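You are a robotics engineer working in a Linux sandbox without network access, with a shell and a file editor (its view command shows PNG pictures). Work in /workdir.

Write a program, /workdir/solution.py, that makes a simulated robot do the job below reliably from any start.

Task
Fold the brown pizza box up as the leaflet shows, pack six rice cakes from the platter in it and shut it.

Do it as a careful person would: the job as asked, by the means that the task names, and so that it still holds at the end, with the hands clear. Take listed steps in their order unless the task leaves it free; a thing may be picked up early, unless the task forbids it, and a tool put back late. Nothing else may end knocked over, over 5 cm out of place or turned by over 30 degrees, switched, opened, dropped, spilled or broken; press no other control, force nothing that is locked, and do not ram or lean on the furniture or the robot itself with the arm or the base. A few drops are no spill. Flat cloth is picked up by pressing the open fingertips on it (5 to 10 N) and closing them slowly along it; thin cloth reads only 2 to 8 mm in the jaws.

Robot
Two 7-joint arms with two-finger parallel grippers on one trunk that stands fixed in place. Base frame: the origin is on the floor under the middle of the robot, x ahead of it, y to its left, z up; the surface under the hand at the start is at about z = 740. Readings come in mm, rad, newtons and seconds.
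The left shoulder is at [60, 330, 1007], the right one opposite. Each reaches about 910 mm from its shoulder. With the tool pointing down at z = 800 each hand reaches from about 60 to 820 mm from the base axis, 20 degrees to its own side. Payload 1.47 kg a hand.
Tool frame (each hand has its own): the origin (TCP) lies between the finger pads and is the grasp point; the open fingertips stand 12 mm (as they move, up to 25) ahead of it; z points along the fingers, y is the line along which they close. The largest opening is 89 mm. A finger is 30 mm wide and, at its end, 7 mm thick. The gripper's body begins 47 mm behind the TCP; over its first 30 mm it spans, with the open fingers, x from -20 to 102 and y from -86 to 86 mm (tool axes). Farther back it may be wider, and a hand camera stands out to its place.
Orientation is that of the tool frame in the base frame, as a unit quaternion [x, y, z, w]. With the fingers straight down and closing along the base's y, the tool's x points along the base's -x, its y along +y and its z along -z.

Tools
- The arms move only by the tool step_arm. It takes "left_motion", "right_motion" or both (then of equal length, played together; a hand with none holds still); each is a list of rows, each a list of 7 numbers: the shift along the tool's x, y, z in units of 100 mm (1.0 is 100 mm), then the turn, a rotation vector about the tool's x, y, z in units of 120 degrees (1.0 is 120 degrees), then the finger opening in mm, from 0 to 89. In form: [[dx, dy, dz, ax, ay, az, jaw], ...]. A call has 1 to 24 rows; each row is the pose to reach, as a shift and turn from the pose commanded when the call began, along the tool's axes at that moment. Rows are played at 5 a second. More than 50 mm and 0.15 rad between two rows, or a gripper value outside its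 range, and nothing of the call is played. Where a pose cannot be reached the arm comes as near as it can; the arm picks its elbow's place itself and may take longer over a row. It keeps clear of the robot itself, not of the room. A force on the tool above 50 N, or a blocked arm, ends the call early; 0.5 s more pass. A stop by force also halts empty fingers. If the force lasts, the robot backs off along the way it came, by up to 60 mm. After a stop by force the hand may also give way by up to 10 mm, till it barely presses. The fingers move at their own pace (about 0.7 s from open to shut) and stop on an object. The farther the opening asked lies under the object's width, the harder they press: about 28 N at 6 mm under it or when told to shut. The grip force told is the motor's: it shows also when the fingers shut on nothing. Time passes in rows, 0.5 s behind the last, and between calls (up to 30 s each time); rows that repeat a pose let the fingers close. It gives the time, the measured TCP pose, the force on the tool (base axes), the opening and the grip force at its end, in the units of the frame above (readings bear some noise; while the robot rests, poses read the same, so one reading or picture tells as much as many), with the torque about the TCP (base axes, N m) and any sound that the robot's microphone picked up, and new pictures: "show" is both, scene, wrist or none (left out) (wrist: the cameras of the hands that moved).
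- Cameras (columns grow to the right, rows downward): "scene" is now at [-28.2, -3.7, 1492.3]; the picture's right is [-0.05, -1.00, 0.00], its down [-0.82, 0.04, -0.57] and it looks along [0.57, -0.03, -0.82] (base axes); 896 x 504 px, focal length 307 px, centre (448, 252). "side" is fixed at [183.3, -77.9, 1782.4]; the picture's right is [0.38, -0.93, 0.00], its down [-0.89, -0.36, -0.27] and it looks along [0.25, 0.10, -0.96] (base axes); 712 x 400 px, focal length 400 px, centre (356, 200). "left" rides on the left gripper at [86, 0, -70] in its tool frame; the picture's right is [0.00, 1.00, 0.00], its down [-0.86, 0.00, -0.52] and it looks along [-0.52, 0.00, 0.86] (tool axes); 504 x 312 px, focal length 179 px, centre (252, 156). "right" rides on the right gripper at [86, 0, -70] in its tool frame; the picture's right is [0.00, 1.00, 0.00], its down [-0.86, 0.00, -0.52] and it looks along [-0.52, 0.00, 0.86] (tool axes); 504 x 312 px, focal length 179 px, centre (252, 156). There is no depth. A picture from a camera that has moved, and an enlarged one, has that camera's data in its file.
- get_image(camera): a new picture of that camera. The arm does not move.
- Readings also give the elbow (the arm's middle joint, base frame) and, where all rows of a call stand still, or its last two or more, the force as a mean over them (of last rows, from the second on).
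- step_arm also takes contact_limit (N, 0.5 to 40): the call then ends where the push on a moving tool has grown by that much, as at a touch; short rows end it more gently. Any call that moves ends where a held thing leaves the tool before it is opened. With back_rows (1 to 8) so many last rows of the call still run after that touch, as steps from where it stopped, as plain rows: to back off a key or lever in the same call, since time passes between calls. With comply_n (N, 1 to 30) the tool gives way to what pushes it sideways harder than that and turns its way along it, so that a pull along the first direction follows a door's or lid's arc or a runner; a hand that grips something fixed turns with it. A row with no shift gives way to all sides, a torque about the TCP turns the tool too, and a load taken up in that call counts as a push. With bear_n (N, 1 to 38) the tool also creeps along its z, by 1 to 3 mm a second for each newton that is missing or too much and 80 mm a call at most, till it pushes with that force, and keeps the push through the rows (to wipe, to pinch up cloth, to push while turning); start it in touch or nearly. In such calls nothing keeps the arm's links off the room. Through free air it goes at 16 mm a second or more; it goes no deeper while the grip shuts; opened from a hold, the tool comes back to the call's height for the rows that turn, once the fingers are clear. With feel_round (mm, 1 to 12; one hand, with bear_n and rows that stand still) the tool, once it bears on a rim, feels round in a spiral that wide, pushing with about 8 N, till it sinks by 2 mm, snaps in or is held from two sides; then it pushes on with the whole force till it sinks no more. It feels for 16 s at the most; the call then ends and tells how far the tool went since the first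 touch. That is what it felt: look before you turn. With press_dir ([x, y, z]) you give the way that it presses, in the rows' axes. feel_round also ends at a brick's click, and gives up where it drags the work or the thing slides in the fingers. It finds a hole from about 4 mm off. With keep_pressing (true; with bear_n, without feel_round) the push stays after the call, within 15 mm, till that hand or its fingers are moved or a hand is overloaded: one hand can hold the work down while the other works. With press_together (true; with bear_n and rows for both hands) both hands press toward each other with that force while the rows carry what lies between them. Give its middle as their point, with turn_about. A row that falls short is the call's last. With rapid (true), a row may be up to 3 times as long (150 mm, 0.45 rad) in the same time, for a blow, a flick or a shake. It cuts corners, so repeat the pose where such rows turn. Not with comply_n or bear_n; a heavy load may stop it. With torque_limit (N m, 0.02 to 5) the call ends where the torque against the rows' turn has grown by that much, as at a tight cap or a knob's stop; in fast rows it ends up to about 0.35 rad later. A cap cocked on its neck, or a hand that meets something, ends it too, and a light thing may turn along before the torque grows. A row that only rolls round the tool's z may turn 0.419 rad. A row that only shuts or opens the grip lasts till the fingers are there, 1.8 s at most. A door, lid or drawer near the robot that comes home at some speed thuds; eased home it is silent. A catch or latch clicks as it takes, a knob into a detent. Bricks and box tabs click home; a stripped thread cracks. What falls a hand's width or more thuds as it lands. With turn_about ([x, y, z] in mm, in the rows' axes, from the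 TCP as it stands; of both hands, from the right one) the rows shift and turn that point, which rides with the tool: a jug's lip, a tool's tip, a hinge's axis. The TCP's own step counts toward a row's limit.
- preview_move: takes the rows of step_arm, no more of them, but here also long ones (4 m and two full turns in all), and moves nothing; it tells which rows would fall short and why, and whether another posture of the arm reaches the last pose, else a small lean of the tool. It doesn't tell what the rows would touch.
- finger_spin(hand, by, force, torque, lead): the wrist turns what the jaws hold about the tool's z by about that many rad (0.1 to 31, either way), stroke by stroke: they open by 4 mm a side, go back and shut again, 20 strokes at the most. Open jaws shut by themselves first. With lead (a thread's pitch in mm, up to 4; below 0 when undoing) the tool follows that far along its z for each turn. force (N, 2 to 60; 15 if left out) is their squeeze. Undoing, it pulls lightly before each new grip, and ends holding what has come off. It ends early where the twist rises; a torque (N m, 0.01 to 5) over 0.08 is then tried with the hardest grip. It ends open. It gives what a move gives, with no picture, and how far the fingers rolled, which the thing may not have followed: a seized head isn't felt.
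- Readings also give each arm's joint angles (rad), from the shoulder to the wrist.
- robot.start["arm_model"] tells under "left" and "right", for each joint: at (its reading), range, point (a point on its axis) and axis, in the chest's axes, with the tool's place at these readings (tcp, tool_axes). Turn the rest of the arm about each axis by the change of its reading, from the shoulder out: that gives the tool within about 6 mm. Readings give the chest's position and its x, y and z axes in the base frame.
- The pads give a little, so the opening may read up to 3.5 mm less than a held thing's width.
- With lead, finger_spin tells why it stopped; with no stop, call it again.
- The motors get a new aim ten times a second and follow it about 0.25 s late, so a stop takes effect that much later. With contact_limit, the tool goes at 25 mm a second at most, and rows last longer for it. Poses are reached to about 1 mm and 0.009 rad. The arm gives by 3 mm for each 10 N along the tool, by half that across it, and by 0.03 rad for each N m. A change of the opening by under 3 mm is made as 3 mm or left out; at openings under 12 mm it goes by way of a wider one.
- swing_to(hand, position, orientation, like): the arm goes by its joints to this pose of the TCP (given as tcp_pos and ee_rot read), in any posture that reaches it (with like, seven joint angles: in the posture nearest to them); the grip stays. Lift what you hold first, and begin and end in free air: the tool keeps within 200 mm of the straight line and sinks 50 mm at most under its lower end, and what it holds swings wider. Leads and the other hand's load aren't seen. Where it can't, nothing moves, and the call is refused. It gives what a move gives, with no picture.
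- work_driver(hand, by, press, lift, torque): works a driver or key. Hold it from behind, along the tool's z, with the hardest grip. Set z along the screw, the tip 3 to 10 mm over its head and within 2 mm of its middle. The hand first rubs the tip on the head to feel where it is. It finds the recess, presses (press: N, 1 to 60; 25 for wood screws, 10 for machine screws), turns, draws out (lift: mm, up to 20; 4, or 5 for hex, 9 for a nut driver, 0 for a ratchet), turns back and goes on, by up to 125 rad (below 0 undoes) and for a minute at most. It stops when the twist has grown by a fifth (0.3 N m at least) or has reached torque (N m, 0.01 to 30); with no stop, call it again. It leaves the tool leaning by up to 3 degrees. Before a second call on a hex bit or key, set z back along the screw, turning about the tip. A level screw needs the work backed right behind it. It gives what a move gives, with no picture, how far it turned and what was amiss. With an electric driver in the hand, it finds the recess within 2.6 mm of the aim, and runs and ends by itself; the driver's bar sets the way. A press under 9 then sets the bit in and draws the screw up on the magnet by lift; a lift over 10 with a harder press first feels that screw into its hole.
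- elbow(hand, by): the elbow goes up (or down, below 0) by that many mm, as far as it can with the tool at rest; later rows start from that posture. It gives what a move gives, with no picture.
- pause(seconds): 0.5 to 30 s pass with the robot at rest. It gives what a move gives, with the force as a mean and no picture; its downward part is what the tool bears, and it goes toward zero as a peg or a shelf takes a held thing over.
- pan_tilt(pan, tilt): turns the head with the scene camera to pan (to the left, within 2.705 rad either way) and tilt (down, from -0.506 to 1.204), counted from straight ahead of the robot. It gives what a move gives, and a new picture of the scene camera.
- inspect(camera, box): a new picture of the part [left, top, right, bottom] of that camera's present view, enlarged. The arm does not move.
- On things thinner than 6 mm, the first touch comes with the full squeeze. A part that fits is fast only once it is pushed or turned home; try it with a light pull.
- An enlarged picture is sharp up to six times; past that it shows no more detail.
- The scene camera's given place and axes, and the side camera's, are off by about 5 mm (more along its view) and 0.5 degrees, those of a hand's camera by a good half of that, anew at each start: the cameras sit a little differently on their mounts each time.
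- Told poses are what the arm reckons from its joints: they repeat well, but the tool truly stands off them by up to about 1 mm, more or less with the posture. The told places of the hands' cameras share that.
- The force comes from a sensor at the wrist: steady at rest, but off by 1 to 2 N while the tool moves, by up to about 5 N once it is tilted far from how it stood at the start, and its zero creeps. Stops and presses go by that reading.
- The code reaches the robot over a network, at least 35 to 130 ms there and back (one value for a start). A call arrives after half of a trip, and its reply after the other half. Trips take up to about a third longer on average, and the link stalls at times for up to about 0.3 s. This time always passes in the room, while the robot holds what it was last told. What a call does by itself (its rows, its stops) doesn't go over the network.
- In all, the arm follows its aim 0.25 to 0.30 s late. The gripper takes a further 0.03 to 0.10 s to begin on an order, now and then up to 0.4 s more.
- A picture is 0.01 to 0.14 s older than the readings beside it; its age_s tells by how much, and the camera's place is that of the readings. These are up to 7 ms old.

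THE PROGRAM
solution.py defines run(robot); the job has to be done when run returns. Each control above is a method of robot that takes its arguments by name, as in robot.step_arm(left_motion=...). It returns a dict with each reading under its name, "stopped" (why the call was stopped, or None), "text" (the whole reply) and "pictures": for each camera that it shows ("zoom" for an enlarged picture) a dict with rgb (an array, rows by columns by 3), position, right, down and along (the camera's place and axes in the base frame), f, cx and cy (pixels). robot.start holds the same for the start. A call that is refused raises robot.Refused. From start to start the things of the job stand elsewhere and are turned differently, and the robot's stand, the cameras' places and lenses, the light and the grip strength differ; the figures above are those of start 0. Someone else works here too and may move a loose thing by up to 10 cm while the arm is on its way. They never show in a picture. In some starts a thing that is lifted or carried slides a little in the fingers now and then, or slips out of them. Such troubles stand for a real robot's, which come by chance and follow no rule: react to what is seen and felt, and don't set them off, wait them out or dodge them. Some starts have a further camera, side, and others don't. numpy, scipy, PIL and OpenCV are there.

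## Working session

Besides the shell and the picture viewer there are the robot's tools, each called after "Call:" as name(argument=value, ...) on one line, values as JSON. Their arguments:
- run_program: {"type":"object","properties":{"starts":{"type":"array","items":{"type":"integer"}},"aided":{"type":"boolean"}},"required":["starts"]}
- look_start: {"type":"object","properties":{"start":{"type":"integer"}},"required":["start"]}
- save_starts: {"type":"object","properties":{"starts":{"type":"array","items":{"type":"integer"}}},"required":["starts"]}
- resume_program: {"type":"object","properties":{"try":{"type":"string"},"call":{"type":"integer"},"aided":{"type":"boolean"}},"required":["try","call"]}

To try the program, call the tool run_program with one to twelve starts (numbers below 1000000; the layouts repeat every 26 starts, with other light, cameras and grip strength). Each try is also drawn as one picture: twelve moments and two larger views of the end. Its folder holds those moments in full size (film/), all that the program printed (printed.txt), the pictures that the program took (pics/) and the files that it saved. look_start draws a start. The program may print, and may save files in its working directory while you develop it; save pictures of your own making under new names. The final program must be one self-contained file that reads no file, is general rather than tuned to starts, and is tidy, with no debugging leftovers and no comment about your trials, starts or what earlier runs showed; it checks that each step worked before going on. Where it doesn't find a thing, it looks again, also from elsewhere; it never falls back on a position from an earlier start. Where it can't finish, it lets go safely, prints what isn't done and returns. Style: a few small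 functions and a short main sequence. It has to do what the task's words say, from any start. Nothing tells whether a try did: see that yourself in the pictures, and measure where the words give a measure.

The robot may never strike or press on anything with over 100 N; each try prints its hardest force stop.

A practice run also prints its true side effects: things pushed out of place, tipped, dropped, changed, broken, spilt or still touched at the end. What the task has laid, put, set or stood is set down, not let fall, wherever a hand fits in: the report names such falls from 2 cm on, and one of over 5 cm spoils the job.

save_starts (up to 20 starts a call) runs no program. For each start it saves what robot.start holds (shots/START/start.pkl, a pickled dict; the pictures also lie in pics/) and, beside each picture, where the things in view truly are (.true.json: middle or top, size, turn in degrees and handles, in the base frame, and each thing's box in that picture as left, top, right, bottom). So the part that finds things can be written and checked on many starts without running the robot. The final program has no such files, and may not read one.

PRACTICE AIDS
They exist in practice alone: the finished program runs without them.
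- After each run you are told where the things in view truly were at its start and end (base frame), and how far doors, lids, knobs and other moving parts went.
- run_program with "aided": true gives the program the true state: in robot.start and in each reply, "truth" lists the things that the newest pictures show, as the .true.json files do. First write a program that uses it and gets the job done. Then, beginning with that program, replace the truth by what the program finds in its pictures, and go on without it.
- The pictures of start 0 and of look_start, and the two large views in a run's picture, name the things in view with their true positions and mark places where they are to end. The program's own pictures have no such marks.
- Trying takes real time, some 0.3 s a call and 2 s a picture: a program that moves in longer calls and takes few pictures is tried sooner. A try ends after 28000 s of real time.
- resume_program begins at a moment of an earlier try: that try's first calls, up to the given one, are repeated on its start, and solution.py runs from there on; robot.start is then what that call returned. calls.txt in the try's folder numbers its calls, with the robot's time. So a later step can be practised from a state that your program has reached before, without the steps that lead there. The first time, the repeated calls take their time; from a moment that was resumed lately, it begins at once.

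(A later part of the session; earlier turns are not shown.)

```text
start 141: the program ran to its end; ended at 626 s after 341 calls; force stops 0; side effects: none; picture: runs/027_start141/film.png
truly, at the start (base frame, mm): brown pizza box middle [500.0, 66.0, 741.0], turned 0.0 degrees; rice cake middle [425.0, -292.0, 758.0], turned -87.0 degrees; brown pizza box inside top [500.0, 68.0, 743.0], turned 0.0 degrees; rice cake middle [575.0, -292.0, 758.0], turned -89.0 degrees; rice cake middle [500.0, -292.0, 758.0], turned -94.0 degrees; rice cake middle [425.0, -218.0, 758.0], turned -87.0 degrees; rice cake middle [500.0, -218.0, 758.0], turned -94.0 degrees; rice cake middle [575.0, -218.0, 758.0], turned -89.0 degrees; brown pizza box front wall middle [500.0, -50.0, 741.0], turned to -0.0 degrees (shut 90.0, open 0.0); brown pizza box wall top middle [500.0, -79.0, 741.0], turned to -0.0 degrees (shut 90.0, open 0.0); brown pizza box left front ear middle [388.0, -51.0, 741.0], turned to -0.0 degrees (shut 90.0, open 0.0); brown pizza box left side middle [388.0, 66.0, 741.0], turned to 0.0 degrees (shut 90.0, open 0.0); brown pizza box inner wall middle [500.0, -107.0, 741.0], turned to 0.0 degrees (shut 90.0, open 0.0); brown pizza box right front ear middle [612.0, -51.0, 741.0], turned to -0.0 degrees (shut 90.0, open 0.0); brown pizza box right side middle [612.0, 66.0, 741.0], turned to 0.0 degrees (shut 90.0, open 0.0); platter middle [500.0, -255.0, 746.0], turned -90.0 degrees
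truly, at the end (base frame, mm): brown pizza box middle [402.0, -31.0, 741.0], turned 0.0 degrees; rice cake middle [354.0, 5.0, 757.0], turned -90.0 degrees; brown pizza box inside top [402.0, -30.0, 743.0], turned 0.0 degrees; rice cake middle [355.0, -64.0, 757.0], turned -90.0 degrees; rice cake middle [403.0, 5.0, 757.0], turned -90.0 degrees; rice cake middle [405.0, -63.0, 757.0], turned -90.0 degrees; rice cake middle [453.0, 6.0, 757.0], turned -89.0 degrees; rice cake middle [451.0, -63.0, 757.0], turned -89.0 degrees; brown pizza box wall top middle [402.0, -120.0, 792.0], turned to 89.0 degrees (shut 90.0, open 0.0); brown pizza box lid flap middle [402.0, -112.0, 770.0], turned to 85.7 degrees (shut 90.0, open 0.0); brown pizza box front wall middle [402.0, -123.0, 767.0], turned to 89.5 degrees (shut 90.0, open 0.0); brown pizza box inner wall middle [402.0, -117.0, 767.0], turned to 91.5 degrees (shut 90.0, open 0.0); brown pizza box right front ear middle [460.0, -120.0, 767.0], turned to 89.6 degrees (shut 90.0, open 0.0); brown pizza box left front ear middle [345.0, -120.0, 767.0], turned to 89.6 degrees (shut 90.0, open 0.0); brown pizza box lid middle [402.0, -24.0, 791.0], turned to 92.7 degrees (shut 90.0, open 0.0); brown pizza box right lid wing middle [483.0, -27.0, 772.0], turned to 92.9 degrees (shut 90.0, open 0.0)
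truly, parts that move: brown pizza box front wall turns from 90 (shut) to 0 (open) degrees: -0 at the start, -0 to 90.5 on the way, 89.5 at the end; brown pizza box wall top turns from 90 (shut) to 0 (open) degrees: -0 at the start, -0 to 97.9 on the way, 89 at the end; brown pizza box left front ear turns from 90 (shut) to 0 (open) degrees: -0 at the start, -35.3 to 168.3 on the way, 89.6 at the end; brown pizza box left side turns from 90 (shut) to 0 (open) degrees: 0 at the start, 0 to 148.5 on the way, 88.8 at the end; brown pizza box inner wall turns from 90 (shut) to 0 (open) degrees: 0 at the start, 0 to 108.6 on the way, 91.5 at the end; brown pizza box right front ear turns from 90 (shut) to 0 (open) degrees: -0 at the start, -25.9 to 169.7 on the way, 89.6 at the end; brown pizza box right side turns from 90 (shut) to 0 (open) degrees: 0 at the start, 0 to 145.5 on the way, 88.8 at the end; brown pizza box back wall turns from 90 (shut) to 0 (open) degrees: -0 at the start, -0.1 to 90.5 on the way, 87.5 at the end

start 142: the program ran to its end; ended at 538 s after 311 calls; force stops 0; side effects: none; picture: runs/027_start142/film.png
truly, at the start (base frame, mm): brown pizza box middle [650.0, 116.0, 741.0], turned 0.0 degrees; rice cake middle [575.0, -168.0, 758.0], turned -87.0 degrees; brown pizza box inside top [650.0, 118.0, 743.0], turned 0.0 degrees; rice cake middle [575.0, -242.0, 758.0], turned -87.0 degrees; rice cake middle [650.0, -242.0, 758.0], turned -94.0 degrees; rice cake middle [725.0, -168.0, 758.0], turned -89.0 degrees; rice cake middle [725.0, -242.0, 758.0], turned -89.0 degrees; rice cake middle [650.0, -168.0, 758.0], turned -94.0 degrees; platter middle [650.0, -205.0, 746.0], turned -90.0 degrees; brown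 pizza box left side middle [538.0, 116.0, 741.0], turned to 0.0 degrees (shut 90.0, open 0.0); brown pizza box left back ear middle [539.0, 233.0, 741.0], turned to 0.0 degrees (shut 90.0, open 0.0); brown pizza box left front ear middle [538.0, -1.0, 741.0], turned to -0.0 degrees (shut 90.0, open 0.0); steel cup middle [430.0, -620.0, 779.0], turned 0.0 degrees; brown pizza box back wall middle [650.0, 233.0, 741.0], turned to -0.0 degrees (shut 90.0, open 0.0); brown pizza box left lid wing middle [548.0, 348.0, 741.0], turned to 0.0 degrees (shut 90.0, open 0.0); brown pizza box inner wall middle [650.0, -57.0, 741.0], turned to 0.0 degrees (shut 90.0, open 0.0)
truly, at the end (base frame, mm): brown pizza box middle [551.0, -7.0, 741.0], turned 0.0 degrees; rice cake middle [503.0, 31.0, 757.0], turned -90.0 degrees; brown pizza box inside top [551.0, -5.0, 743.0], turned 0.0 degrees; rice cake middle [503.0, -38.0, 757.0], turned -90.0 degrees; rice cake middle [552.0, 31.0, 757.0], turned -90.0 degrees; rice cake middle [552.0, -38.0, 757.0], turned -90.0 degrees; rice cake middle [600.0, 31.0, 757.0], turned -90.0 degrees; rice cake middle [601.0, -38.0, 757.0], turned -90.0 degrees; brown pizza box wall top middle [551.0, -95.0, 792.0], turned to 84.8 degrees (shut 90.0, open 0.0); brown pizza box lid flap middle [551.0, -87.0, 771.0], turned to 85.9 degrees (shut 90.0, open 0.0); brown pizza box front wall middle [551.0, -98.0, 767.0], turned to 89.5 degrees (shut 90.0, open 0.0); brown pizza box inner wall middle [551.0, -92.0, 767.0], turned to 95.7 degrees (shut 90.0, open 0.0); brown pizza box right front ear middle [609.0, -95.0, 767.0], turned to 89.6 degrees (shut 90.0, open 0.0); brown pizza box left front ear middle [494.0, -95.0, 767.0], turned to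 89.6 degrees (shut 90.0, open 0.0); brown pizza box lid middle [551.0, 1.0, 792.0], turned to 92.4 degrees (shut 90.0, open 0.0); brown pizza box right lid wing middle [633.0, -3.0, 772.0], turned to 91.4 degrees (shut 90.0, open 0.0)
truly, parts that move: brown pizza box left side turns from 90 (shut) to 0 (open) degrees: 0 at the start, 0 to 146.6 on the way, 88.8 at the end; brown pizza box left back ear turns from 90 (shut) to 0 (open) degrees: 0 at the start, -27.9 to 170.1 on the way, 90.8 at the end; brown pizza box left front ear turns from 90 (shut) to 0 (open) degrees: -0 at the start, -27.9 to 169.9 on the way, 89.6 at the end; brown pizza box back wall turns from 90 (shut) to 0 (open) degrees: -0 at the start, -0.1 to 90.5 on the way, 87.5 at the end; brown pizza box left lid wing turns from 90 (shut) to 0 (open) degrees: 0 at the start, 0 to 170.3 on the way, 93.4 at the end; brown pizza box inner wall turns from 90 (shut) to 0 (open) degrees: 0 at the start, 0 to 109.9 on the way, 95.7 at the end; brown pizza box lid turns from 90 (shut) to 0 (open) degrees: 0 at the start, -1.8 to 92.4 on the way, 92.4 at the end; brown pizza box right lid wing turns from 90 (shut) to 0 (open) degrees: 0 at the start, 0 to 166.7 on the way, 91.4 at the end

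start 146: the program ran to its end; ended at 619 s after 345 calls; force stops 0; side effects: none; picture: runs/027_start146/film.png
truly, at the start (base frame, mm): brown pizza box middle [500.0, 16.0, 741.0], turned 0.0 degrees; rice cake middle [575.0, -268.0, 758.0], turned -89.0 degrees; brown pizza box inside top [500.0, 18.0, 743.0], turned 0.0 degrees; rice cake middle [425.0, -342.0, 758.0], turned -87.0 degrees; rice cake middle [575.0, -342.0, 758.0], turned -89.0 degrees; rice cake middle [500.0, -268.0, 758.0], turned -94.0 degrees; rice cake middle [425.0, -268.0, 758.0], turned -87.0 degrees; rice cake middle [500.0, -342.0, 758.0], turned -94.0 degrees; brown pizza box left side middle [388.0, 16.0, 741.0], turned to 0.0 degrees (shut 90.0, open 0.0); brown pizza box left back ear middle [389.0, 133.0, 741.0], turned to 0.0 degrees (shut 90.0, open 0.0); brown pizza box left front ear middle [388.0, -101.0, 741.0], turned to -0.0 degrees (shut 90.0, open 0.0); brown pizza box back wall middle [500.0, 133.0, 741.0], turned to -0.0 degrees (shut 90.0, open 0.0); platter middle [500.0, -305.0, 746.0], turned -90.0 degrees; brown pizza box front wall middle [500.0, -100.0, 741.0], turned to -0.0 degrees (shut 90.0, open 0.0); brown pizza box wall top middle [500.0, -129.0, 741.0], turned to -0.0 degrees (shut 90.0, open 0.0); brown pizza box left lid wing middle [398.0, 248.0, 741.0], turned to 0.0 degrees (shut 90.0, open 0.0)
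truly, at the end (base frame, mm): brown pizza box middle [402.0, -30.0, 741.0], turned 0.0 degrees; rice cake middle [353.0, 8.0, 757.0], turned -90.0 degrees; brown pizza box inside top [402.0, -28.0, 743.0], turned 0.0 degrees; rice cake middle [354.0, -60.0, 757.0], turned -90.0 degrees; rice cake middle [401.0, 8.0, 757.0], turned -90.0 degrees; rice cake middle [399.0, -61.0, 757.0], turned -90.0 degrees; rice cake middle [451.0, 9.0, 757.0], turned -90.0 degrees; rice cake middle [452.0, -61.0, 757.0], turned -90.0 degrees; brown pizza box wall top middle [402.0, -118.0, 792.0], turned to 86.5 degrees (shut 90.0, open 0.0); brown pizza box lid flap middle [402.0, -110.0, 771.0], turned to 85.8 degrees (shut 90.0, open 0.0); brown pizza box front wall middle [402.0, -121.0, 767.0], turned to 89.5 degrees (shut 90.0, open 0.0); brown pizza box inner wall middle [402.0, -115.0, 767.0], turned to 94.0 degrees (shut 90.0, open 0.0); brown pizza box right front ear middle [459.0, -118.0, 767.0], turned to 89.6 degrees (shut 90.0, open 0.0); brown pizza box left front ear middle [344.0, -118.0, 767.0], turned to 89.6 degrees (shut 90.0, open 0.0); brown pizza box lid middle [402.0, -22.0, 791.0], turned to 92.5 degrees (shut 90.0, open 0.0); brown pizza box right lid wing middle [483.0, -26.0, 772.0], turned to 91.9 degrees (shut 90.0, open 0.0)
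truly, parts that move: brown pizza box left side turns from 90 (shut) to 0 (open) degrees: 0 at the start, 0 to 149.3 on the way, 88.9 at the end; brown pizza box left back ear turns from 90 (shut) to 0 (open) degrees: 0 at the start, -38.7 to 169.8 on the way, 89.1 at the end; brown pizza box left front ear turns from 90 (shut) to 0 (open) degrees: -0 at the start, -38.8 to 170.4 on the way, 89.6 at the end; brown pizza box back wall turns from 90 (shut) to 0 (open) degrees: -0 at the start, -0.1 to 90.5 on the way, 87.5 at the end; brown pizza box front wall turns from 90 (shut) to 0 (open) degrees: -0 at the start, -0 to 90.5 on the way, 89.5 at the end; brown pizza box wall top turns from 90 (shut) to 0 (open) degrees: -0 at the start, -0 to 98.1 on the way, 86.5 at the end; brown pizza box left lid wing turns from 90 (shut) to 0 (open) degrees: 0 at the start, 0 to 171.2 on the way, 94.3 at the end; brown pizza box lid turns from 90 (shut) to 0 (open) degrees: 0 at the start, -1.7 to 92.5 on the way, 92.5 at the end

start 147: the program ran to its end; ended at 564 s after 323 calls; force stops 0; side effects: none; picture: runs/027_start147/film.png
truly, at the start (base frame, mm): brown pizza box middle [550.0, 66.0, 741.0], turned 0.0 degrees; rice cake middle [475.0, -292.0, 758.0], turned -87.0 degrees; brown pizza box inside top [550.0, 68.0, 743.0], turned 0.0 degrees; rice cake middle [625.0, -292.0, 758.0], turned -89.0 degrees; rice cake middle [550.0, -218.0, 758.0], turned -94.0 degrees; rice cake middle [625.0, -218.0, 758.0], turned -89.0 degrees; rice cake middle [550.0, -292.0, 758.0], turned -94.0 degrees; rice cake middle [475.0, -218.0, 758.0], turned -87.0 degrees; brown pizza box left side middle [438.0, 66.0, 741.0], turned to 0.0 degrees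 (shut 90.0, open 0.0); brown pizza box left back ear middle [439.0, 183.0, 741.0], turned to 0.0 degrees (shut 90.0, open 0.0); brown pizza box left front ear middle [438.0, -51.0, 741.0], turned to -0.0 degrees (shut 90.0, open 0.0); brown pizza box back wall middle [550.0, 183.0, 741.0], turned to -0.0 degrees (shut 90.0, open 0.0); brown pizza box front wall middle [550.0, -50.0, 741.0], turned to -0.0 degrees (shut 90.0, open 0.0); platter middle [550.0, -255.0, 746.0], turned -90.0 degrees; brown pizza box wall top middle [550.0, -79.0, 741.0], turned to -0.0 degrees (shut 90.0, open 0.0); brown pizza box inner wall middle [550.0, -107.0, 741.0], turned to 0.0 degrees (shut 90.0, open 0.0)
truly, at the end (base frame, mm): brown pizza box middle [449.0, -44.0, 741.0], turned 0.0 degrees; rice cake middle [400.0, -6.0, 757.0], turned -90.0 degrees; brown pizza box inside top [449.0, -42.0, 743.0], turned 0.0 degrees; rice cake middle [400.0, -74.0, 757.0], turned -90.0 degrees; rice cake middle [448.0, -6.0, 757.0], turned -90.0 degrees; rice cake middle [448.0, -75.0, 757.0], turned -90.0 degrees; rice cake middle [498.0, -5.0, 757.0], turned -90.0 degrees; rice cake middle [497.0, -74.0, 757.0], turned -90.0 degrees; brown pizza box wall top middle [449.0, -133.0, 792.0], turned to 88.1 degrees (shut 90.0, open 0.0); brown pizza box lid flap middle [449.0, -125.0, 771.0], turned to 85.8 degrees (shut 90.0, open 0.0); brown pizza box front wall middle [449.0, -136.0, 767.0], turned to 89.5 degrees (shut 90.0, open 0.0); brown pizza box inner wall middle [449.0, -129.0, 767.0], turned to 92.4 degrees (shut 90.0, open 0.0); brown pizza box right front ear middle [506.0, -133.0, 767.0], turned to 89.6 degrees (shut 90.0, open 0.0); brown pizza box left front ear middle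 [391.0, -133.0, 767.0], turned to 89.6 degrees (shut 90.0, open 0.0); brown pizza box lid middle [449.0, -37.0, 791.0], turned to 92.5 degrees (shut 90.0, open 0.0); brown pizza box right lid wing middle [530.0, -40.0, 772.0], turned to 92.0 degrees (shut 90.0, open 0.0)
truly, parts that move: brown pizza box left side turns from 90 (shut) to 0 (open) degrees: 0 at the start, 0 to 146.5 on the way, 88.9 at the end; brown pizza box left back ear turns from 90 (shut) to 0 (open) degrees: 0 at the start, -27.9 to 172 on the way, 90 at the end; brown pizza box left front ear turns from 90 (shut) to 0 (open) degrees: -0 at the start, -27.9 to 171.3 on the way, 89.6 at the end; brown pizza box back wall turns from 90 (shut) to 0 (open) degrees: -0 at the start, -0.2 to 90.5 on the way, 87.5 at the end; brown pizza box front wall turns from 90 (shut) to 0 (open) degrees: -0 at the start, -0 to 90.6 on the way, 89.5 at the end; brown pizza box wall top turns from 90 (shut) to 0 (open) degrees: -0 at the start, -0 to 98.2 on the way, 88.1 at the end; brown pizza box inner wall turns from 90 (shut) to 0 (open) degrees: 0 at the start, -0.2 to 106.7 on the way, 92.4 at the end; brown pizza box lid turns from 90 (shut) to 0 (open) degrees: 0 at the start, -1.7 to 92.6 on the way, 92.5 at the end

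start 150: the program ran to its end; ended at 566 s after 333 calls; force stops 0; side effects: none; picture: runs/027_start150/film.png
truly, at the start (base frame, mm): brown pizza box middle [550.0, 66.0, 741.0], turned 0.0 degrees; rice cake middle [625.0, -292.0, 758.0], turned -89.0 degrees; brown pizza box inside top [550.0, 68.0, 743.0], turned 0.0 degrees; rice cake middle [625.0, -218.0, 758.0], turned -89.0 degrees; rice cake middle [550.0, -292.0, 758.0], turned -94.0 degrees; rice cake middle [475.0, -292.0, 758.0], turned -87.0 degrees; rice cake middle [550.0, -218.0, 758.0], turned -94.0 degrees; rice cake middle [475.0, -218.0, 758.0], turned -87.0 degrees; brown pizza box left side middle [438.0, 66.0, 741.0], turned to 0.0 degrees (shut 90.0, open 0.0); brown pizza box left back ear middle [439.0, 183.0, 741.0], turned to 0.0 degrees (shut 90.0, open 0.0); brown pizza box left front ear middle [438.0, -51.0, 741.0], turned to -0.0 degrees (shut 90.0, open 0.0); brown pizza box back wall middle [550.0, 183.0, 741.0], turned to -0.0 degrees (shut 90.0, open 0.0); brown pizza box front wall middle [550.0, -50.0, 741.0], turned to -0.0 degrees (shut 90.0, open 0.0); platter middle [550.0, -255.0, 746.0], turned -90.0 degrees; brown pizza box wall top middle [550.0, -79.0, 741.0], turned to -0.0 degrees (shut 90.0, open 0.0); brown pizza box left lid wing middle [448.0, 298.0, 741.0], turned to 0.0 degrees (shut 90.0, open 0.0)
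truly, at the end (base frame, mm): brown pizza box middle [453.0, -30.0, 741.0], turned 0.0 degrees; rice cake middle [502.0, -62.0, 757.0], turned -90.0 degrees; brown pizza box inside top [453.0, -28.0, 743.0], turned 0.0 degrees; rice cake middle [404.0, -62.0, 757.0], turned -90.0 degrees; rice cake middle [404.0, 7.0, 757.0], turned -90.0 degrees; rice cake middle [454.0, 8.0, 757.0], turned -90.0 degrees; rice cake middle [453.0, -62.0, 757.0], turned -90.0 degrees; rice cake middle [504.0, 7.0, 757.0], turned -180.0 degrees; brown pizza box wall top middle [453.0, -118.0, 792.0], turned to 86.5 degrees (shut 90.0, open 0.0); brown pizza box lid flap middle [453.0, -110.0, 771.0], turned to 85.8 degrees (shut 90.0, open 0.0); brown pizza box front wall middle [453.0, -122.0, 767.0], turned to 89.5 degrees (shut 90.0, open 0.0); brown pizza box inner wall middle [453.0, -115.0, 767.0], turned to 93.9 degrees (shut 90.0, open 0.0); brown pizza box right front ear middle [510.0, -118.0, 767.0], turned to 89.6 degrees (shut 90.0, open 0.0); brown pizza box left front ear middle [395.0, -118.0, 767.0], turned to 89.6 degrees (shut 90.0, open 0.0); brown pizza box lid middle [453.0, -23.0, 791.0], turned to 92.5 degrees (shut 90.0, open 0.0); brown pizza box right lid wing middle [534.0, -26.0, 772.0], turned to 92.2 degrees (shut 90.0, open 0.0)
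truly, parts that move: brown pizza box left side turns from 90 (shut) to 0 (open) degrees: 0 at the start, 0 to 146.4 on the way, 88.9 at the end; brown pizza box left back ear turns from 90 (shut) to 0 (open) degrees: 0 at the start, -27.9 to 171.7 on the way, 89.4 at the end; brown pizza box left front ear turns from 90 (shut) to 0 (open) degrees: -0 at the start, -27.9 to 170.2 on the way, 89.6 at the end; brown pizza box back wall turns from 90 (shut) to 0 (open) degrees: -0 at the start, -0.1 to 90.5 on the way, 87.5 at the end; brown pizza box front wall turns from 90 (shut) to 0 (open) degrees: -0 at the start, -0 to 90.7 on the way, 89.5 at the end; brown pizza box wall top turns from 90 (shut) to 0 (open) degrees: -0 at the start, -0 to 98.2 on the way, 86.5 at the end; brown pizza box left lid wing turns from 90 (shut) to 0 (open) degrees: 0 at the start, 0 to 171.6 on the way, 94.1 at the end; brown pizza box lid turns from 90 (shut) to 0 (open) degrees: 0 at the start, -1.7 to 92.5 on the way, 92.5 at the end

start 151: the program ran to its end; ended at 597 s after 336 calls; force stops 0; side effects: none; picture: runs/027_start151/film.png
truly, at the start (base frame, mm): brown pizza box middle [500.0, 16.0, 741.0], turned 0.0 degrees; rice cake middle [500.0, -268.0, 758.0], turned -94.0 degrees; brown pizza box inside top [500.0, 18.0, 743.0], turned 0.0 degrees; rice cake middle [500.0, -342.0, 758.0], turned -94.0 degrees; rice cake middle [425.0, -268.0, 758.0], turned -87.0 degrees; rice cake middle [575.0, -342.0, 758.0], turned -89.0 degrees; rice cake middle [575.0, -268.0, 758.0], turned -89.0 degrees; rice cake middle [425.0, -342.0, 758.0], turned -87.0 degrees; brown pizza box left side middle [388.0, 16.0, 741.0], turned to 0.0 degrees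 (shut 90.0, open 0.0); brown pizza box front wall middle [500.0, -100.0, 741.0], turned to -0.0 degrees (shut 90.0, open 0.0); brown pizza box left front ear middle [388.0, -101.0, 741.0], turned to -0.0 degrees (shut 90.0, open 0.0); brown pizza box wall top middle [500.0, -129.0, 741.0], turned to -0.0 degrees (shut 90.0, open 0.0); brown pizza box back wall middle [500.0, 133.0, 741.0], turned to -0.0 degrees (shut 90.0, open 0.0); brown pizza box right side middle [612.0, 16.0, 741.0], turned to 0.0 degrees (shut 90.0, open 0.0); brown pizza box left back ear middle [389.0, 133.0, 741.0], turned to 0.0 degrees (shut 90.0, open 0.0); brown pizza box inner wall middle [500.0, -157.0, 741.0], turned to 0.0 degrees (shut 90.0, open 0.0)
truly, at the end (base frame, mm): brown pizza box middle [402.0, -29.0, 741.0], turned 0.0 degrees; rice cake middle [354.0, 10.0, 757.0], turned -90.0 degrees; brown pizza box inside top [402.0, -27.0, 743.0], turned 0.0 degrees; rice cake middle [353.0, -59.0, 757.0], turned -89.0 degrees; rice cake middle [403.0, 10.0, 757.0], turned -89.0 degrees; rice cake middle [402.0, -59.0, 757.0], turned -90.0 degrees; rice cake middle [451.0, 11.0, 757.0], turned -89.0 degrees; rice cake middle [451.0, -58.0, 757.0], turned -89.0 degrees; brown pizza box wall top middle [403.0, -117.0, 792.0], turned to 86.7 degrees (shut 90.0, open 0.0); brown pizza box lid flap middle [403.0, -110.0, 771.0], turned to 87.8 degrees (shut 90.0, open 0.0); brown pizza box front wall middle [403.0, -120.0, 767.0], turned to 89.5 degrees (shut 90.0, open 0.0); brown pizza box inner wall middle [403.0, -114.0, 767.0], turned to 93.8 degrees (shut 90.0, open 0.0); brown pizza box right front ear middle [460.0, -117.0, 767.0], turned to 89.6 degrees (shut 90.0, open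 0.0); brown pizza box left front ear middle [345.0, -117.0, 767.0], turned to 89.6 degrees (shut 90.0, open 0.0); brown pizza box lid middle [402.0, -23.0, 791.0], turned to 90.9 degrees (shut 90.0, open 0.0); brown pizza box right lid wing middle [483.0, -26.0, 772.0], turned to 93.6 degrees (shut 90.0, open 0.0)
truly, parts that move: brown pizza box left side turns from 90 (shut) to 0 (open) degrees: 0 at the start, 0 to 148.3 on the way, 88.8 at the end; brown pizza box front wall turns from 90 (shut) to 0 (open) degrees: -0 at the start, -0 to 90.5 on the way, 89.5 at the end; brown pizza box left front ear turns from 90 (shut) to 0 (open) degrees: -0 at the start, -34.5 to 171.7 on the way, 89.6 at the end; brown pizza box wall top turns from 90 (shut) to 0 (open) degrees: -0 at the start, -0 to 98.1 on the way, 86.7 at the end; brown pizza box back wall turns from 90 (shut) to 0 (open) degrees: -0 at the start, -0.1 to 90.5 on the way, 89.1 at the end; brown pizza box right side turns from 90 (shut) to 0 (open) degrees: 0 at the start, -0.1 to 146.7 on the way, 88.8 at the end; brown pizza box left back ear turns from 90 (shut) to 0 (open) degrees: 0 at the start, -34.4 to 171.2 on the way, 89.9 at the end; brown pizza box inner wall turns from 90 (shut) to 0 (open) degrees: 0 at the start, 0 to 109.8 on the way, 93.8 at the end

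start 153: the program ran to its end; ended at 634 s after 341 calls; force stops 0; side effects: none; picture: runs/027_start153/film.png
truly, at the start (base frame, mm): brown pizza box middle [500.0, 116.0, 741.0], turned 0.0 degrees; rice cake middle [500.0, -242.0, 758.0], turned -94.0 degrees; brown pizza box inside top [500.0, 118.0, 743.0], turned 0.0 degrees; rice cake middle [425.0, -242.0, 758.0], turned -87.0 degrees; rice cake middle [575.0, -168.0, 758.0], turned -89.0 degrees; rice cake middle [575.0, -242.0, 758.0], turned -89.0 degrees; rice cake middle [425.0, -168.0, 758.0], turned -87.0 degrees; rice cake middle [500.0, -168.0, 758.0], turned -94.0 degrees; brown pizza box left side middle [388.0, 116.0, 741.0], turned to 0.0 degrees (shut 90.0, open 0.0); brown pizza box left back ear middle [389.0, 233.0, 741.0], turned to 0.0 degrees (shut 90.0, open 0.0); brown pizza box back wall middle [500.0, 233.0, 741.0], turned to -0.0 degrees (shut 90.0, open 0.0); brown pizza box left front ear middle [388.0, -1.0, 741.0], turned to -0.0 degrees (shut 90.0, open 0.0); brown pizza box front wall middle [500.0, 0.0, 741.0], turned to -0.0 degrees (shut 90.0, open 0.0); brown pizza box right side middle [612.0, 116.0, 741.0], turned to 0.0 degrees (shut 90.0, open 0.0); brown pizza box wall top middle [500.0, -29.0, 741.0], turned to -0.0 degrees (shut 90.0, open 0.0); brown pizza box right back ear middle [611.0, 233.0, 741.0], turned to 0.0 degrees (shut 90.0, open 0.0)
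truly, at the end (base frame, mm): brown pizza box middle [400.0, -24.0, 741.0], turned -1.0 degrees; rice cake middle [351.0, 14.0, 757.0], turned -91.0 degrees; brown pizza box inside top [400.0, -23.0, 743.0], turned -1.0 degrees; rice cake middle [352.0, -55.0, 757.0], turned -91.0 degrees; rice cake middle [401.0, 13.0, 757.0], turned -91.0 degrees; rice cake middle [400.0, -55.0, 757.0], turned -91.0 degrees; rice cake middle [448.0, 12.0, 757.0], turned -91.0 degrees; rice cake middle [448.0, -57.0, 757.0], turned -90.0 degrees; brown pizza box wall top middle [399.0, -113.0, 792.0], turned to 88.8 degrees (shut 90.0, open 0.0); brown pizza box lid flap middle [399.0, -105.0, 771.0], turned to 86.0 degrees (shut 90.0, open 0.0); brown pizza box front wall middle [399.0, -116.0, 767.0], turned to 89.5 degrees (shut 90.0, open 0.0); brown pizza box inner wall middle [399.0, -110.0, 767.0], turned to 91.4 degrees (shut 90.0, open 0.0); brown pizza box right front ear middle [457.0, -114.0, 767.0], turned to 89.6 degrees (shut 90.0, open 0.0); brown pizza box left front ear middle [342.0, -112.0, 767.0], turned to 89.6 degrees (shut 90.0, open 0.0); brown pizza box lid middle [400.0, -17.0, 791.0], turned to 92.6 degrees (shut 90.0, open 0.0); platter middle [500.0, -205.0, 746.0], turned -90.0 degrees
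truly, parts that move: brown pizza box left side turns from 90 (shut) to 0 (open) degrees: 0 at the start, 0 to 146.6 on the way, 89 at the end; brown pizza box left back ear turns from 90 (shut) to 0 (open) degrees: 0 at the start, -27.9 to 169.6 on the way, 88.7 at the end; brown pizza box back wall turns from 90 (shut) to 0 (open) degrees: -0 at the start, -0.2 to 90.5 on the way, 87.5 at the end; brown pizza box left front ear turns from 90 (shut) to 0 (open) degrees: -0 at the start, -27.9 to 170.1 on the way, 89.6 at the end; brown pizza box front wall turns from 90 (shut) to 0 (open) degrees: -0 at the start, -0 to 90.7 on the way, 89.5 at the end; brown pizza box right side turns from 90 (shut) to 0 (open) degrees: 0 at the start, 0 to 146.8 on the way, 89 at the end; brown pizza box wall top turns from 90 (shut) to 0 (open) degrees: -0 at the start, -0 to 98.3 on the way, 88.8 at the end; brown pizza box right back ear turns from 90 (shut) to 0 (open) degrees: 0 at the start, -27.9 to 170.7 on the way, 89.8 at the end

start 154: the program ran to its end; ended at 593 s after 347 calls; force stops 0; side effects: none; picture: runs/027_start154/film.png
truly, at the start (base frame, mm): brown pizza box middle [500.0, 66.0, 741.0], turned 0.0 degrees; rice cake middle [425.0, -292.0, 758.0], turned -87.0 degrees; brown pizza box inside top [500.0, 68.0, 743.0], turned 0.0 degrees; rice cake middle [500.0, -218.0, 758.0], turned -94.0 degrees; rice cake middle [575.0, -292.0, 758.0], turned -89.0 degrees; rice cake middle [425.0, -218.0, 758.0], turned -87.0 degrees; rice cake middle [500.0, -292.0, 758.0], turned -94.0 degrees; rice cake middle [575.0, -218.0, 758.0], turned -89.0 degrees; brown pizza box left side middle [388.0, 66.0, 741.0], turned to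 0.0 degrees (shut 90.0, open 0.0); brown pizza box front wall middle [500.0, -50.0, 741.0], turned to -0.0 degrees (shut 90.0, open 0.0); brown pizza box left front ear middle [388.0, -51.0, 741.0], turned to -0.0 degrees (shut 90.0, open 0.0); brown pizza box wall top middle [500.0, -79.0, 741.0], turned to -0.0 degrees (shut 90.0, open 0.0); brown pizza box back wall middle [500.0, 183.0, 741.0], turned to -0.0 degrees (shut 90.0, open 0.0); brown pizza box left back ear middle [389.0, 183.0, 741.0], turned to 0.0 degrees (shut 90.0, open 0.0); brown pizza box right side middle [612.0, 66.0, 741.0], turned to 0.0 degrees (shut 90.0, open 0.0); brown pizza box inner wall middle [500.0, -107.0, 741.0], turned to 0.0 degrees (shut 90.0, open 0.0)
truly, at the end (base frame, mm): brown pizza box middle [399.0, -42.0, 741.0], turned 0.0 degrees; rice cake middle [350.0, -2.0, 757.0], turned -90.0 degrees; brown pizza box inside top [399.0, -41.0, 743.0], turned 0.0 degrees; rice cake middle [350.0, -72.0, 757.0], turned -90.0 degrees; rice cake middle [400.0, -2.0, 757.0], turned -90.0 degrees; rice cake middle [399.0, -71.0, 757.0], turned -90.0 degrees; rice cake middle [447.0, -2.0, 757.0], turned -90.0 degrees; rice cake middle [448.0, -72.0, 757.0], turned -90.0 degrees; brown pizza box wall top middle [399.0, -131.0, 791.0], turned to 90.7 degrees (shut 90.0, open 0.0); brown pizza box lid flap middle [399.0, -123.0, 770.0], turned to 86.1 degrees (shut 90.0, open 0.0); brown pizza box front wall middle [399.0, -134.0, 767.0], turned to 89.5 degrees (shut 90.0, open 0.0); brown pizza box inner wall middle [399.0, -127.0, 767.0], turned to 89.3 degrees (shut 90.0, open 0.0); brown pizza box right front ear middle [456.0, -131.0, 767.0], turned to 89.6 degrees (shut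 90.0, open 0.0); brown pizza box left front ear middle [341.0, -131.0, 767.0], turned to 89.6 degrees (shut 90.0, open 0.0); brown pizza box lid middle [399.0, -35.0, 791.0], turned to 92.7 degrees (shut 90.0, open 0.0); brown pizza box right lid wing middle [480.0, -39.0, 772.0], turned to 92.7 degrees (shut 90.0, open 0.0)
truly, parts that move: brown pizza box left side turns from 90 (shut) to 0 (open) degrees: 0 at the start, 0 to 146.8 on the way, 89 at the end; brown pizza box front wall turns from 90 (shut) to 0 (open) degrees: -0 at the start, -0 to 90.7 on the way, 89.5 at the end; brown pizza box left front ear turns from 90 (shut) to 0 (open) degrees: -0 at the start, -27.9 to 170.9 on the way, 89.6 at the end; brown pizza box wall top turns from 90 (shut) to 0 (open) degrees: -0 at the start, -0 to 98 on the way, 90.7 at the end; brown pizza box back wall turns from 90 (shut) to 0 (open) degrees: -0 at the start, -0.1 to 90.5 on the way, 87.5 at the end; brown pizza box left back ear turns from 90 (shut) to 0 (open) degrees: 0 at the start, -27.9 to 170.5 on the way, 88.7 at the end; brown pizza box right side turns from 90 (shut) to 0 (open) degrees: 0 at the start, 0 to 148.3 on the way, 89 at the end; brown pizza box inner wall turns from 90 (shut) to 0 (open) degrees: 0 at the start, 0 to 108.2 on the way, 89.3 at the end

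start 156: the program ran to its end; ended at 586 s after 338 calls; force stops 0; side effects: none; picture: runs/027_start156/film.png
truly, at the start (base frame, mm): brown pizza box middle [463.0, 117.0, 741.0], turned 0.0 degrees; rice cake middle [500.0, -242.0, 758.0], turned -94.0 degrees; brown pizza box inside top [463.0, 118.0, 743.0], turned 0.0 degrees; rice cake middle [500.0, -168.0, 758.0], turned -94.0 degrees; rice cake middle [575.0, -168.0, 758.0], turned -89.0 degrees; rice cake middle [425.0, -242.0, 758.0], turned -87.0 degrees; rice cake middle [575.0, -242.0, 758.0], turned -89.0 degrees; rice cake middle [425.0, -168.0, 758.0], turned -87.0 degrees; brown pizza box right side middle [575.0, 117.0, 741.0], turned to 0.0 degrees (shut 90.0, open 0.0); brown pizza box front wall middle [463.0, 0.0, 741.0], turned to -0.0 degrees (shut 90.0, open 0.0); brown pizza box back wall middle [463.0, 233.0, 741.0], turned to -0.0 degrees (shut 90.0, open 0.0); brown pizza box left side middle [352.0, 117.0, 741.0], turned to 0.0 degrees (shut 90.0, open 0.0); brown pizza box wall top middle [463.0, -29.0, 741.0], turned to -0.0 degrees (shut 90.0, open 0.0); brown pizza box right front ear middle [575.0, -1.0, 741.0], turned to -0.0 degrees (shut 90.0, open 0.0); platter middle [500.0, -205.0, 746.0], turned -90.0 degrees; brown pizza box right back ear middle [575.0, 233.0, 741.0], turned to 0.0 degrees (shut 90.0, open 0.0)
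truly, at the end (base frame, mm): brown pizza box middle [401.0, -15.0, 741.0], turned 0.0 degrees; rice cake middle [352.0, 26.0, 757.0], turned -90.0 degrees; brown pizza box inside top [401.0, -13.0, 743.0], turned 0.0 degrees; rice cake middle [352.0, -44.0, 757.0], turned -90.0 degrees; rice cake middle [402.0, 26.0, 757.0], turned -90.0 degrees; rice cake middle [402.0, -44.0, 757.0], turned -90.0 degrees; rice cake middle [450.0, 26.0, 757.0], turned -90.0 degrees; rice cake middle [450.0, -44.0, 757.0], turned -90.0 degrees; brown pizza box wall top middle [401.0, -103.0, 792.0], turned to 87.8 degrees (shut 90.0, open 0.0); brown pizza box lid flap middle [401.0, -96.0, 771.0], turned to 85.8 degrees (shut 90.0, open 0.0); brown pizza box front wall middle [401.0, -107.0, 767.0], turned to 89.5 degrees (shut 90.0, open 0.0); brown pizza box inner wall middle [401.0, -100.0, 767.0], turned to 92.7 degrees (shut 90.0, open 0.0); brown pizza box right front ear middle [458.0, -103.0, 767.0], turned to 89.6 degrees (shut 90.0, open 0.0); brown pizza box left front ear middle [343.0, -103.0, 767.0], turned to 89.6 degrees (shut 90.0, open 0.0); brown pizza box lid middle [401.0, -8.0, 791.0], turned to 92.6 degrees (shut 90.0, open 0.0); brown pizza box right lid wing middle [482.0, -11.0, 772.0], turned to 94.1 degrees (shut 90.0, open 0.0)
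truly, parts that move: brown pizza box right side turns from 90 (shut) to 0 (open) degrees: 0 at the start, 0 to 147.3 on the way, 88.9 at the end; brown pizza box front wall turns from 90 (shut) to 0 (open) degrees: -0 at the start, -0 to 90.7 on the way, 89.5 at the end; brown pizza box back wall turns from 90 (shut) to 0 (open) degrees: -0 at the start, -0.1 to 90.5 on the way, 87.5 at the end; brown pizza box left side turns from 90 (shut) to 0 (open) degrees: 0 at the start, 0 to 147 on the way, 88.9 at the end; brown pizza box wall top turns from 90 (shut) to 0 (open) degrees: -0 at the start, -0 to 98.2 on the way, 87.8 at the end; brown pizza box right front ear turns from 90 (shut) to 0 (open) degrees: -0 at the start, -30 to 171.9 on the way, 89.6 at the end; brown pizza box right back ear turns from 90 (shut) to 0 (open) degrees: 0 at the start, -30 to 170.6 on the way, 88.9 at the end; brown pizza box lid turns from 90 (shut) to 0 (open) degrees: 0 at the start, -1.7 to 92.6 on the way, 92.6 at the end
```

```bash
cd /workdir; ls; ls dev; cat pr.sh; cat mk.sh 2>/dev/null || cat dev/mk.sh
```

```text
dev
my
pics
pr.sh
runs
sheet.py
shots
solution.py
start0
a1.py
a2.py
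a3.py
a4.py
a5.py
ck.py
data.py
dbg.py
dbg2.py
e1.py
e2.py
e3.py
e4.py
e5.py
e6.py
e7.py
e8.py
ed.py
ev1.py
ev10.py
ev11.py
ev2.py
ev3.py
ev3.sh
ev4.py
ev4.sh
ev5.py
ev6.py
ev7.py
ev8.py
ev9.py
final.py
flt.sh
geo.py
l2.py
layouts.json
lib0.py
lib1.py
loc.py
looks.py
main1.py
mc.py
mk.sh
mv.py
p1_model.py
p2_see.py
p3_rig.py
p4_steps.py
pv.py
see.py
see_old.py
sim.py
sim_old.py
sim_old2.py
st.py
sv.py
t0.py
t1.py
t2.py
t3.py
t4.py
tab.py
tools.py
tq.py
tsw.py
x1.py
#!/bin/bash
d=$(ls -d /workdir/runs/$1*|head -1)
grep -v "None \['stops so far[^']*'\]$" $d/log.txt | sed 's/cpu=[0-9.]* //; s/  */ /g' | cut -c1-${2:-200}
#!/bin/bash
cd /workdir/dev; cat p1_model.py <(echo) p2_see.py <(echo) p3_rig.py <(echo) p4_steps.py | cat -s > /dev/null; cat p1_model.py p2_see.py p3_rig.py p4_steps.py > final.py
if [ "$1" = dbg ]; then cat final.py dbg2.py > ../solution.py; elif [ "$1" = final ]; then cp final.py ../solution.py; fi; wc -l final.py
```

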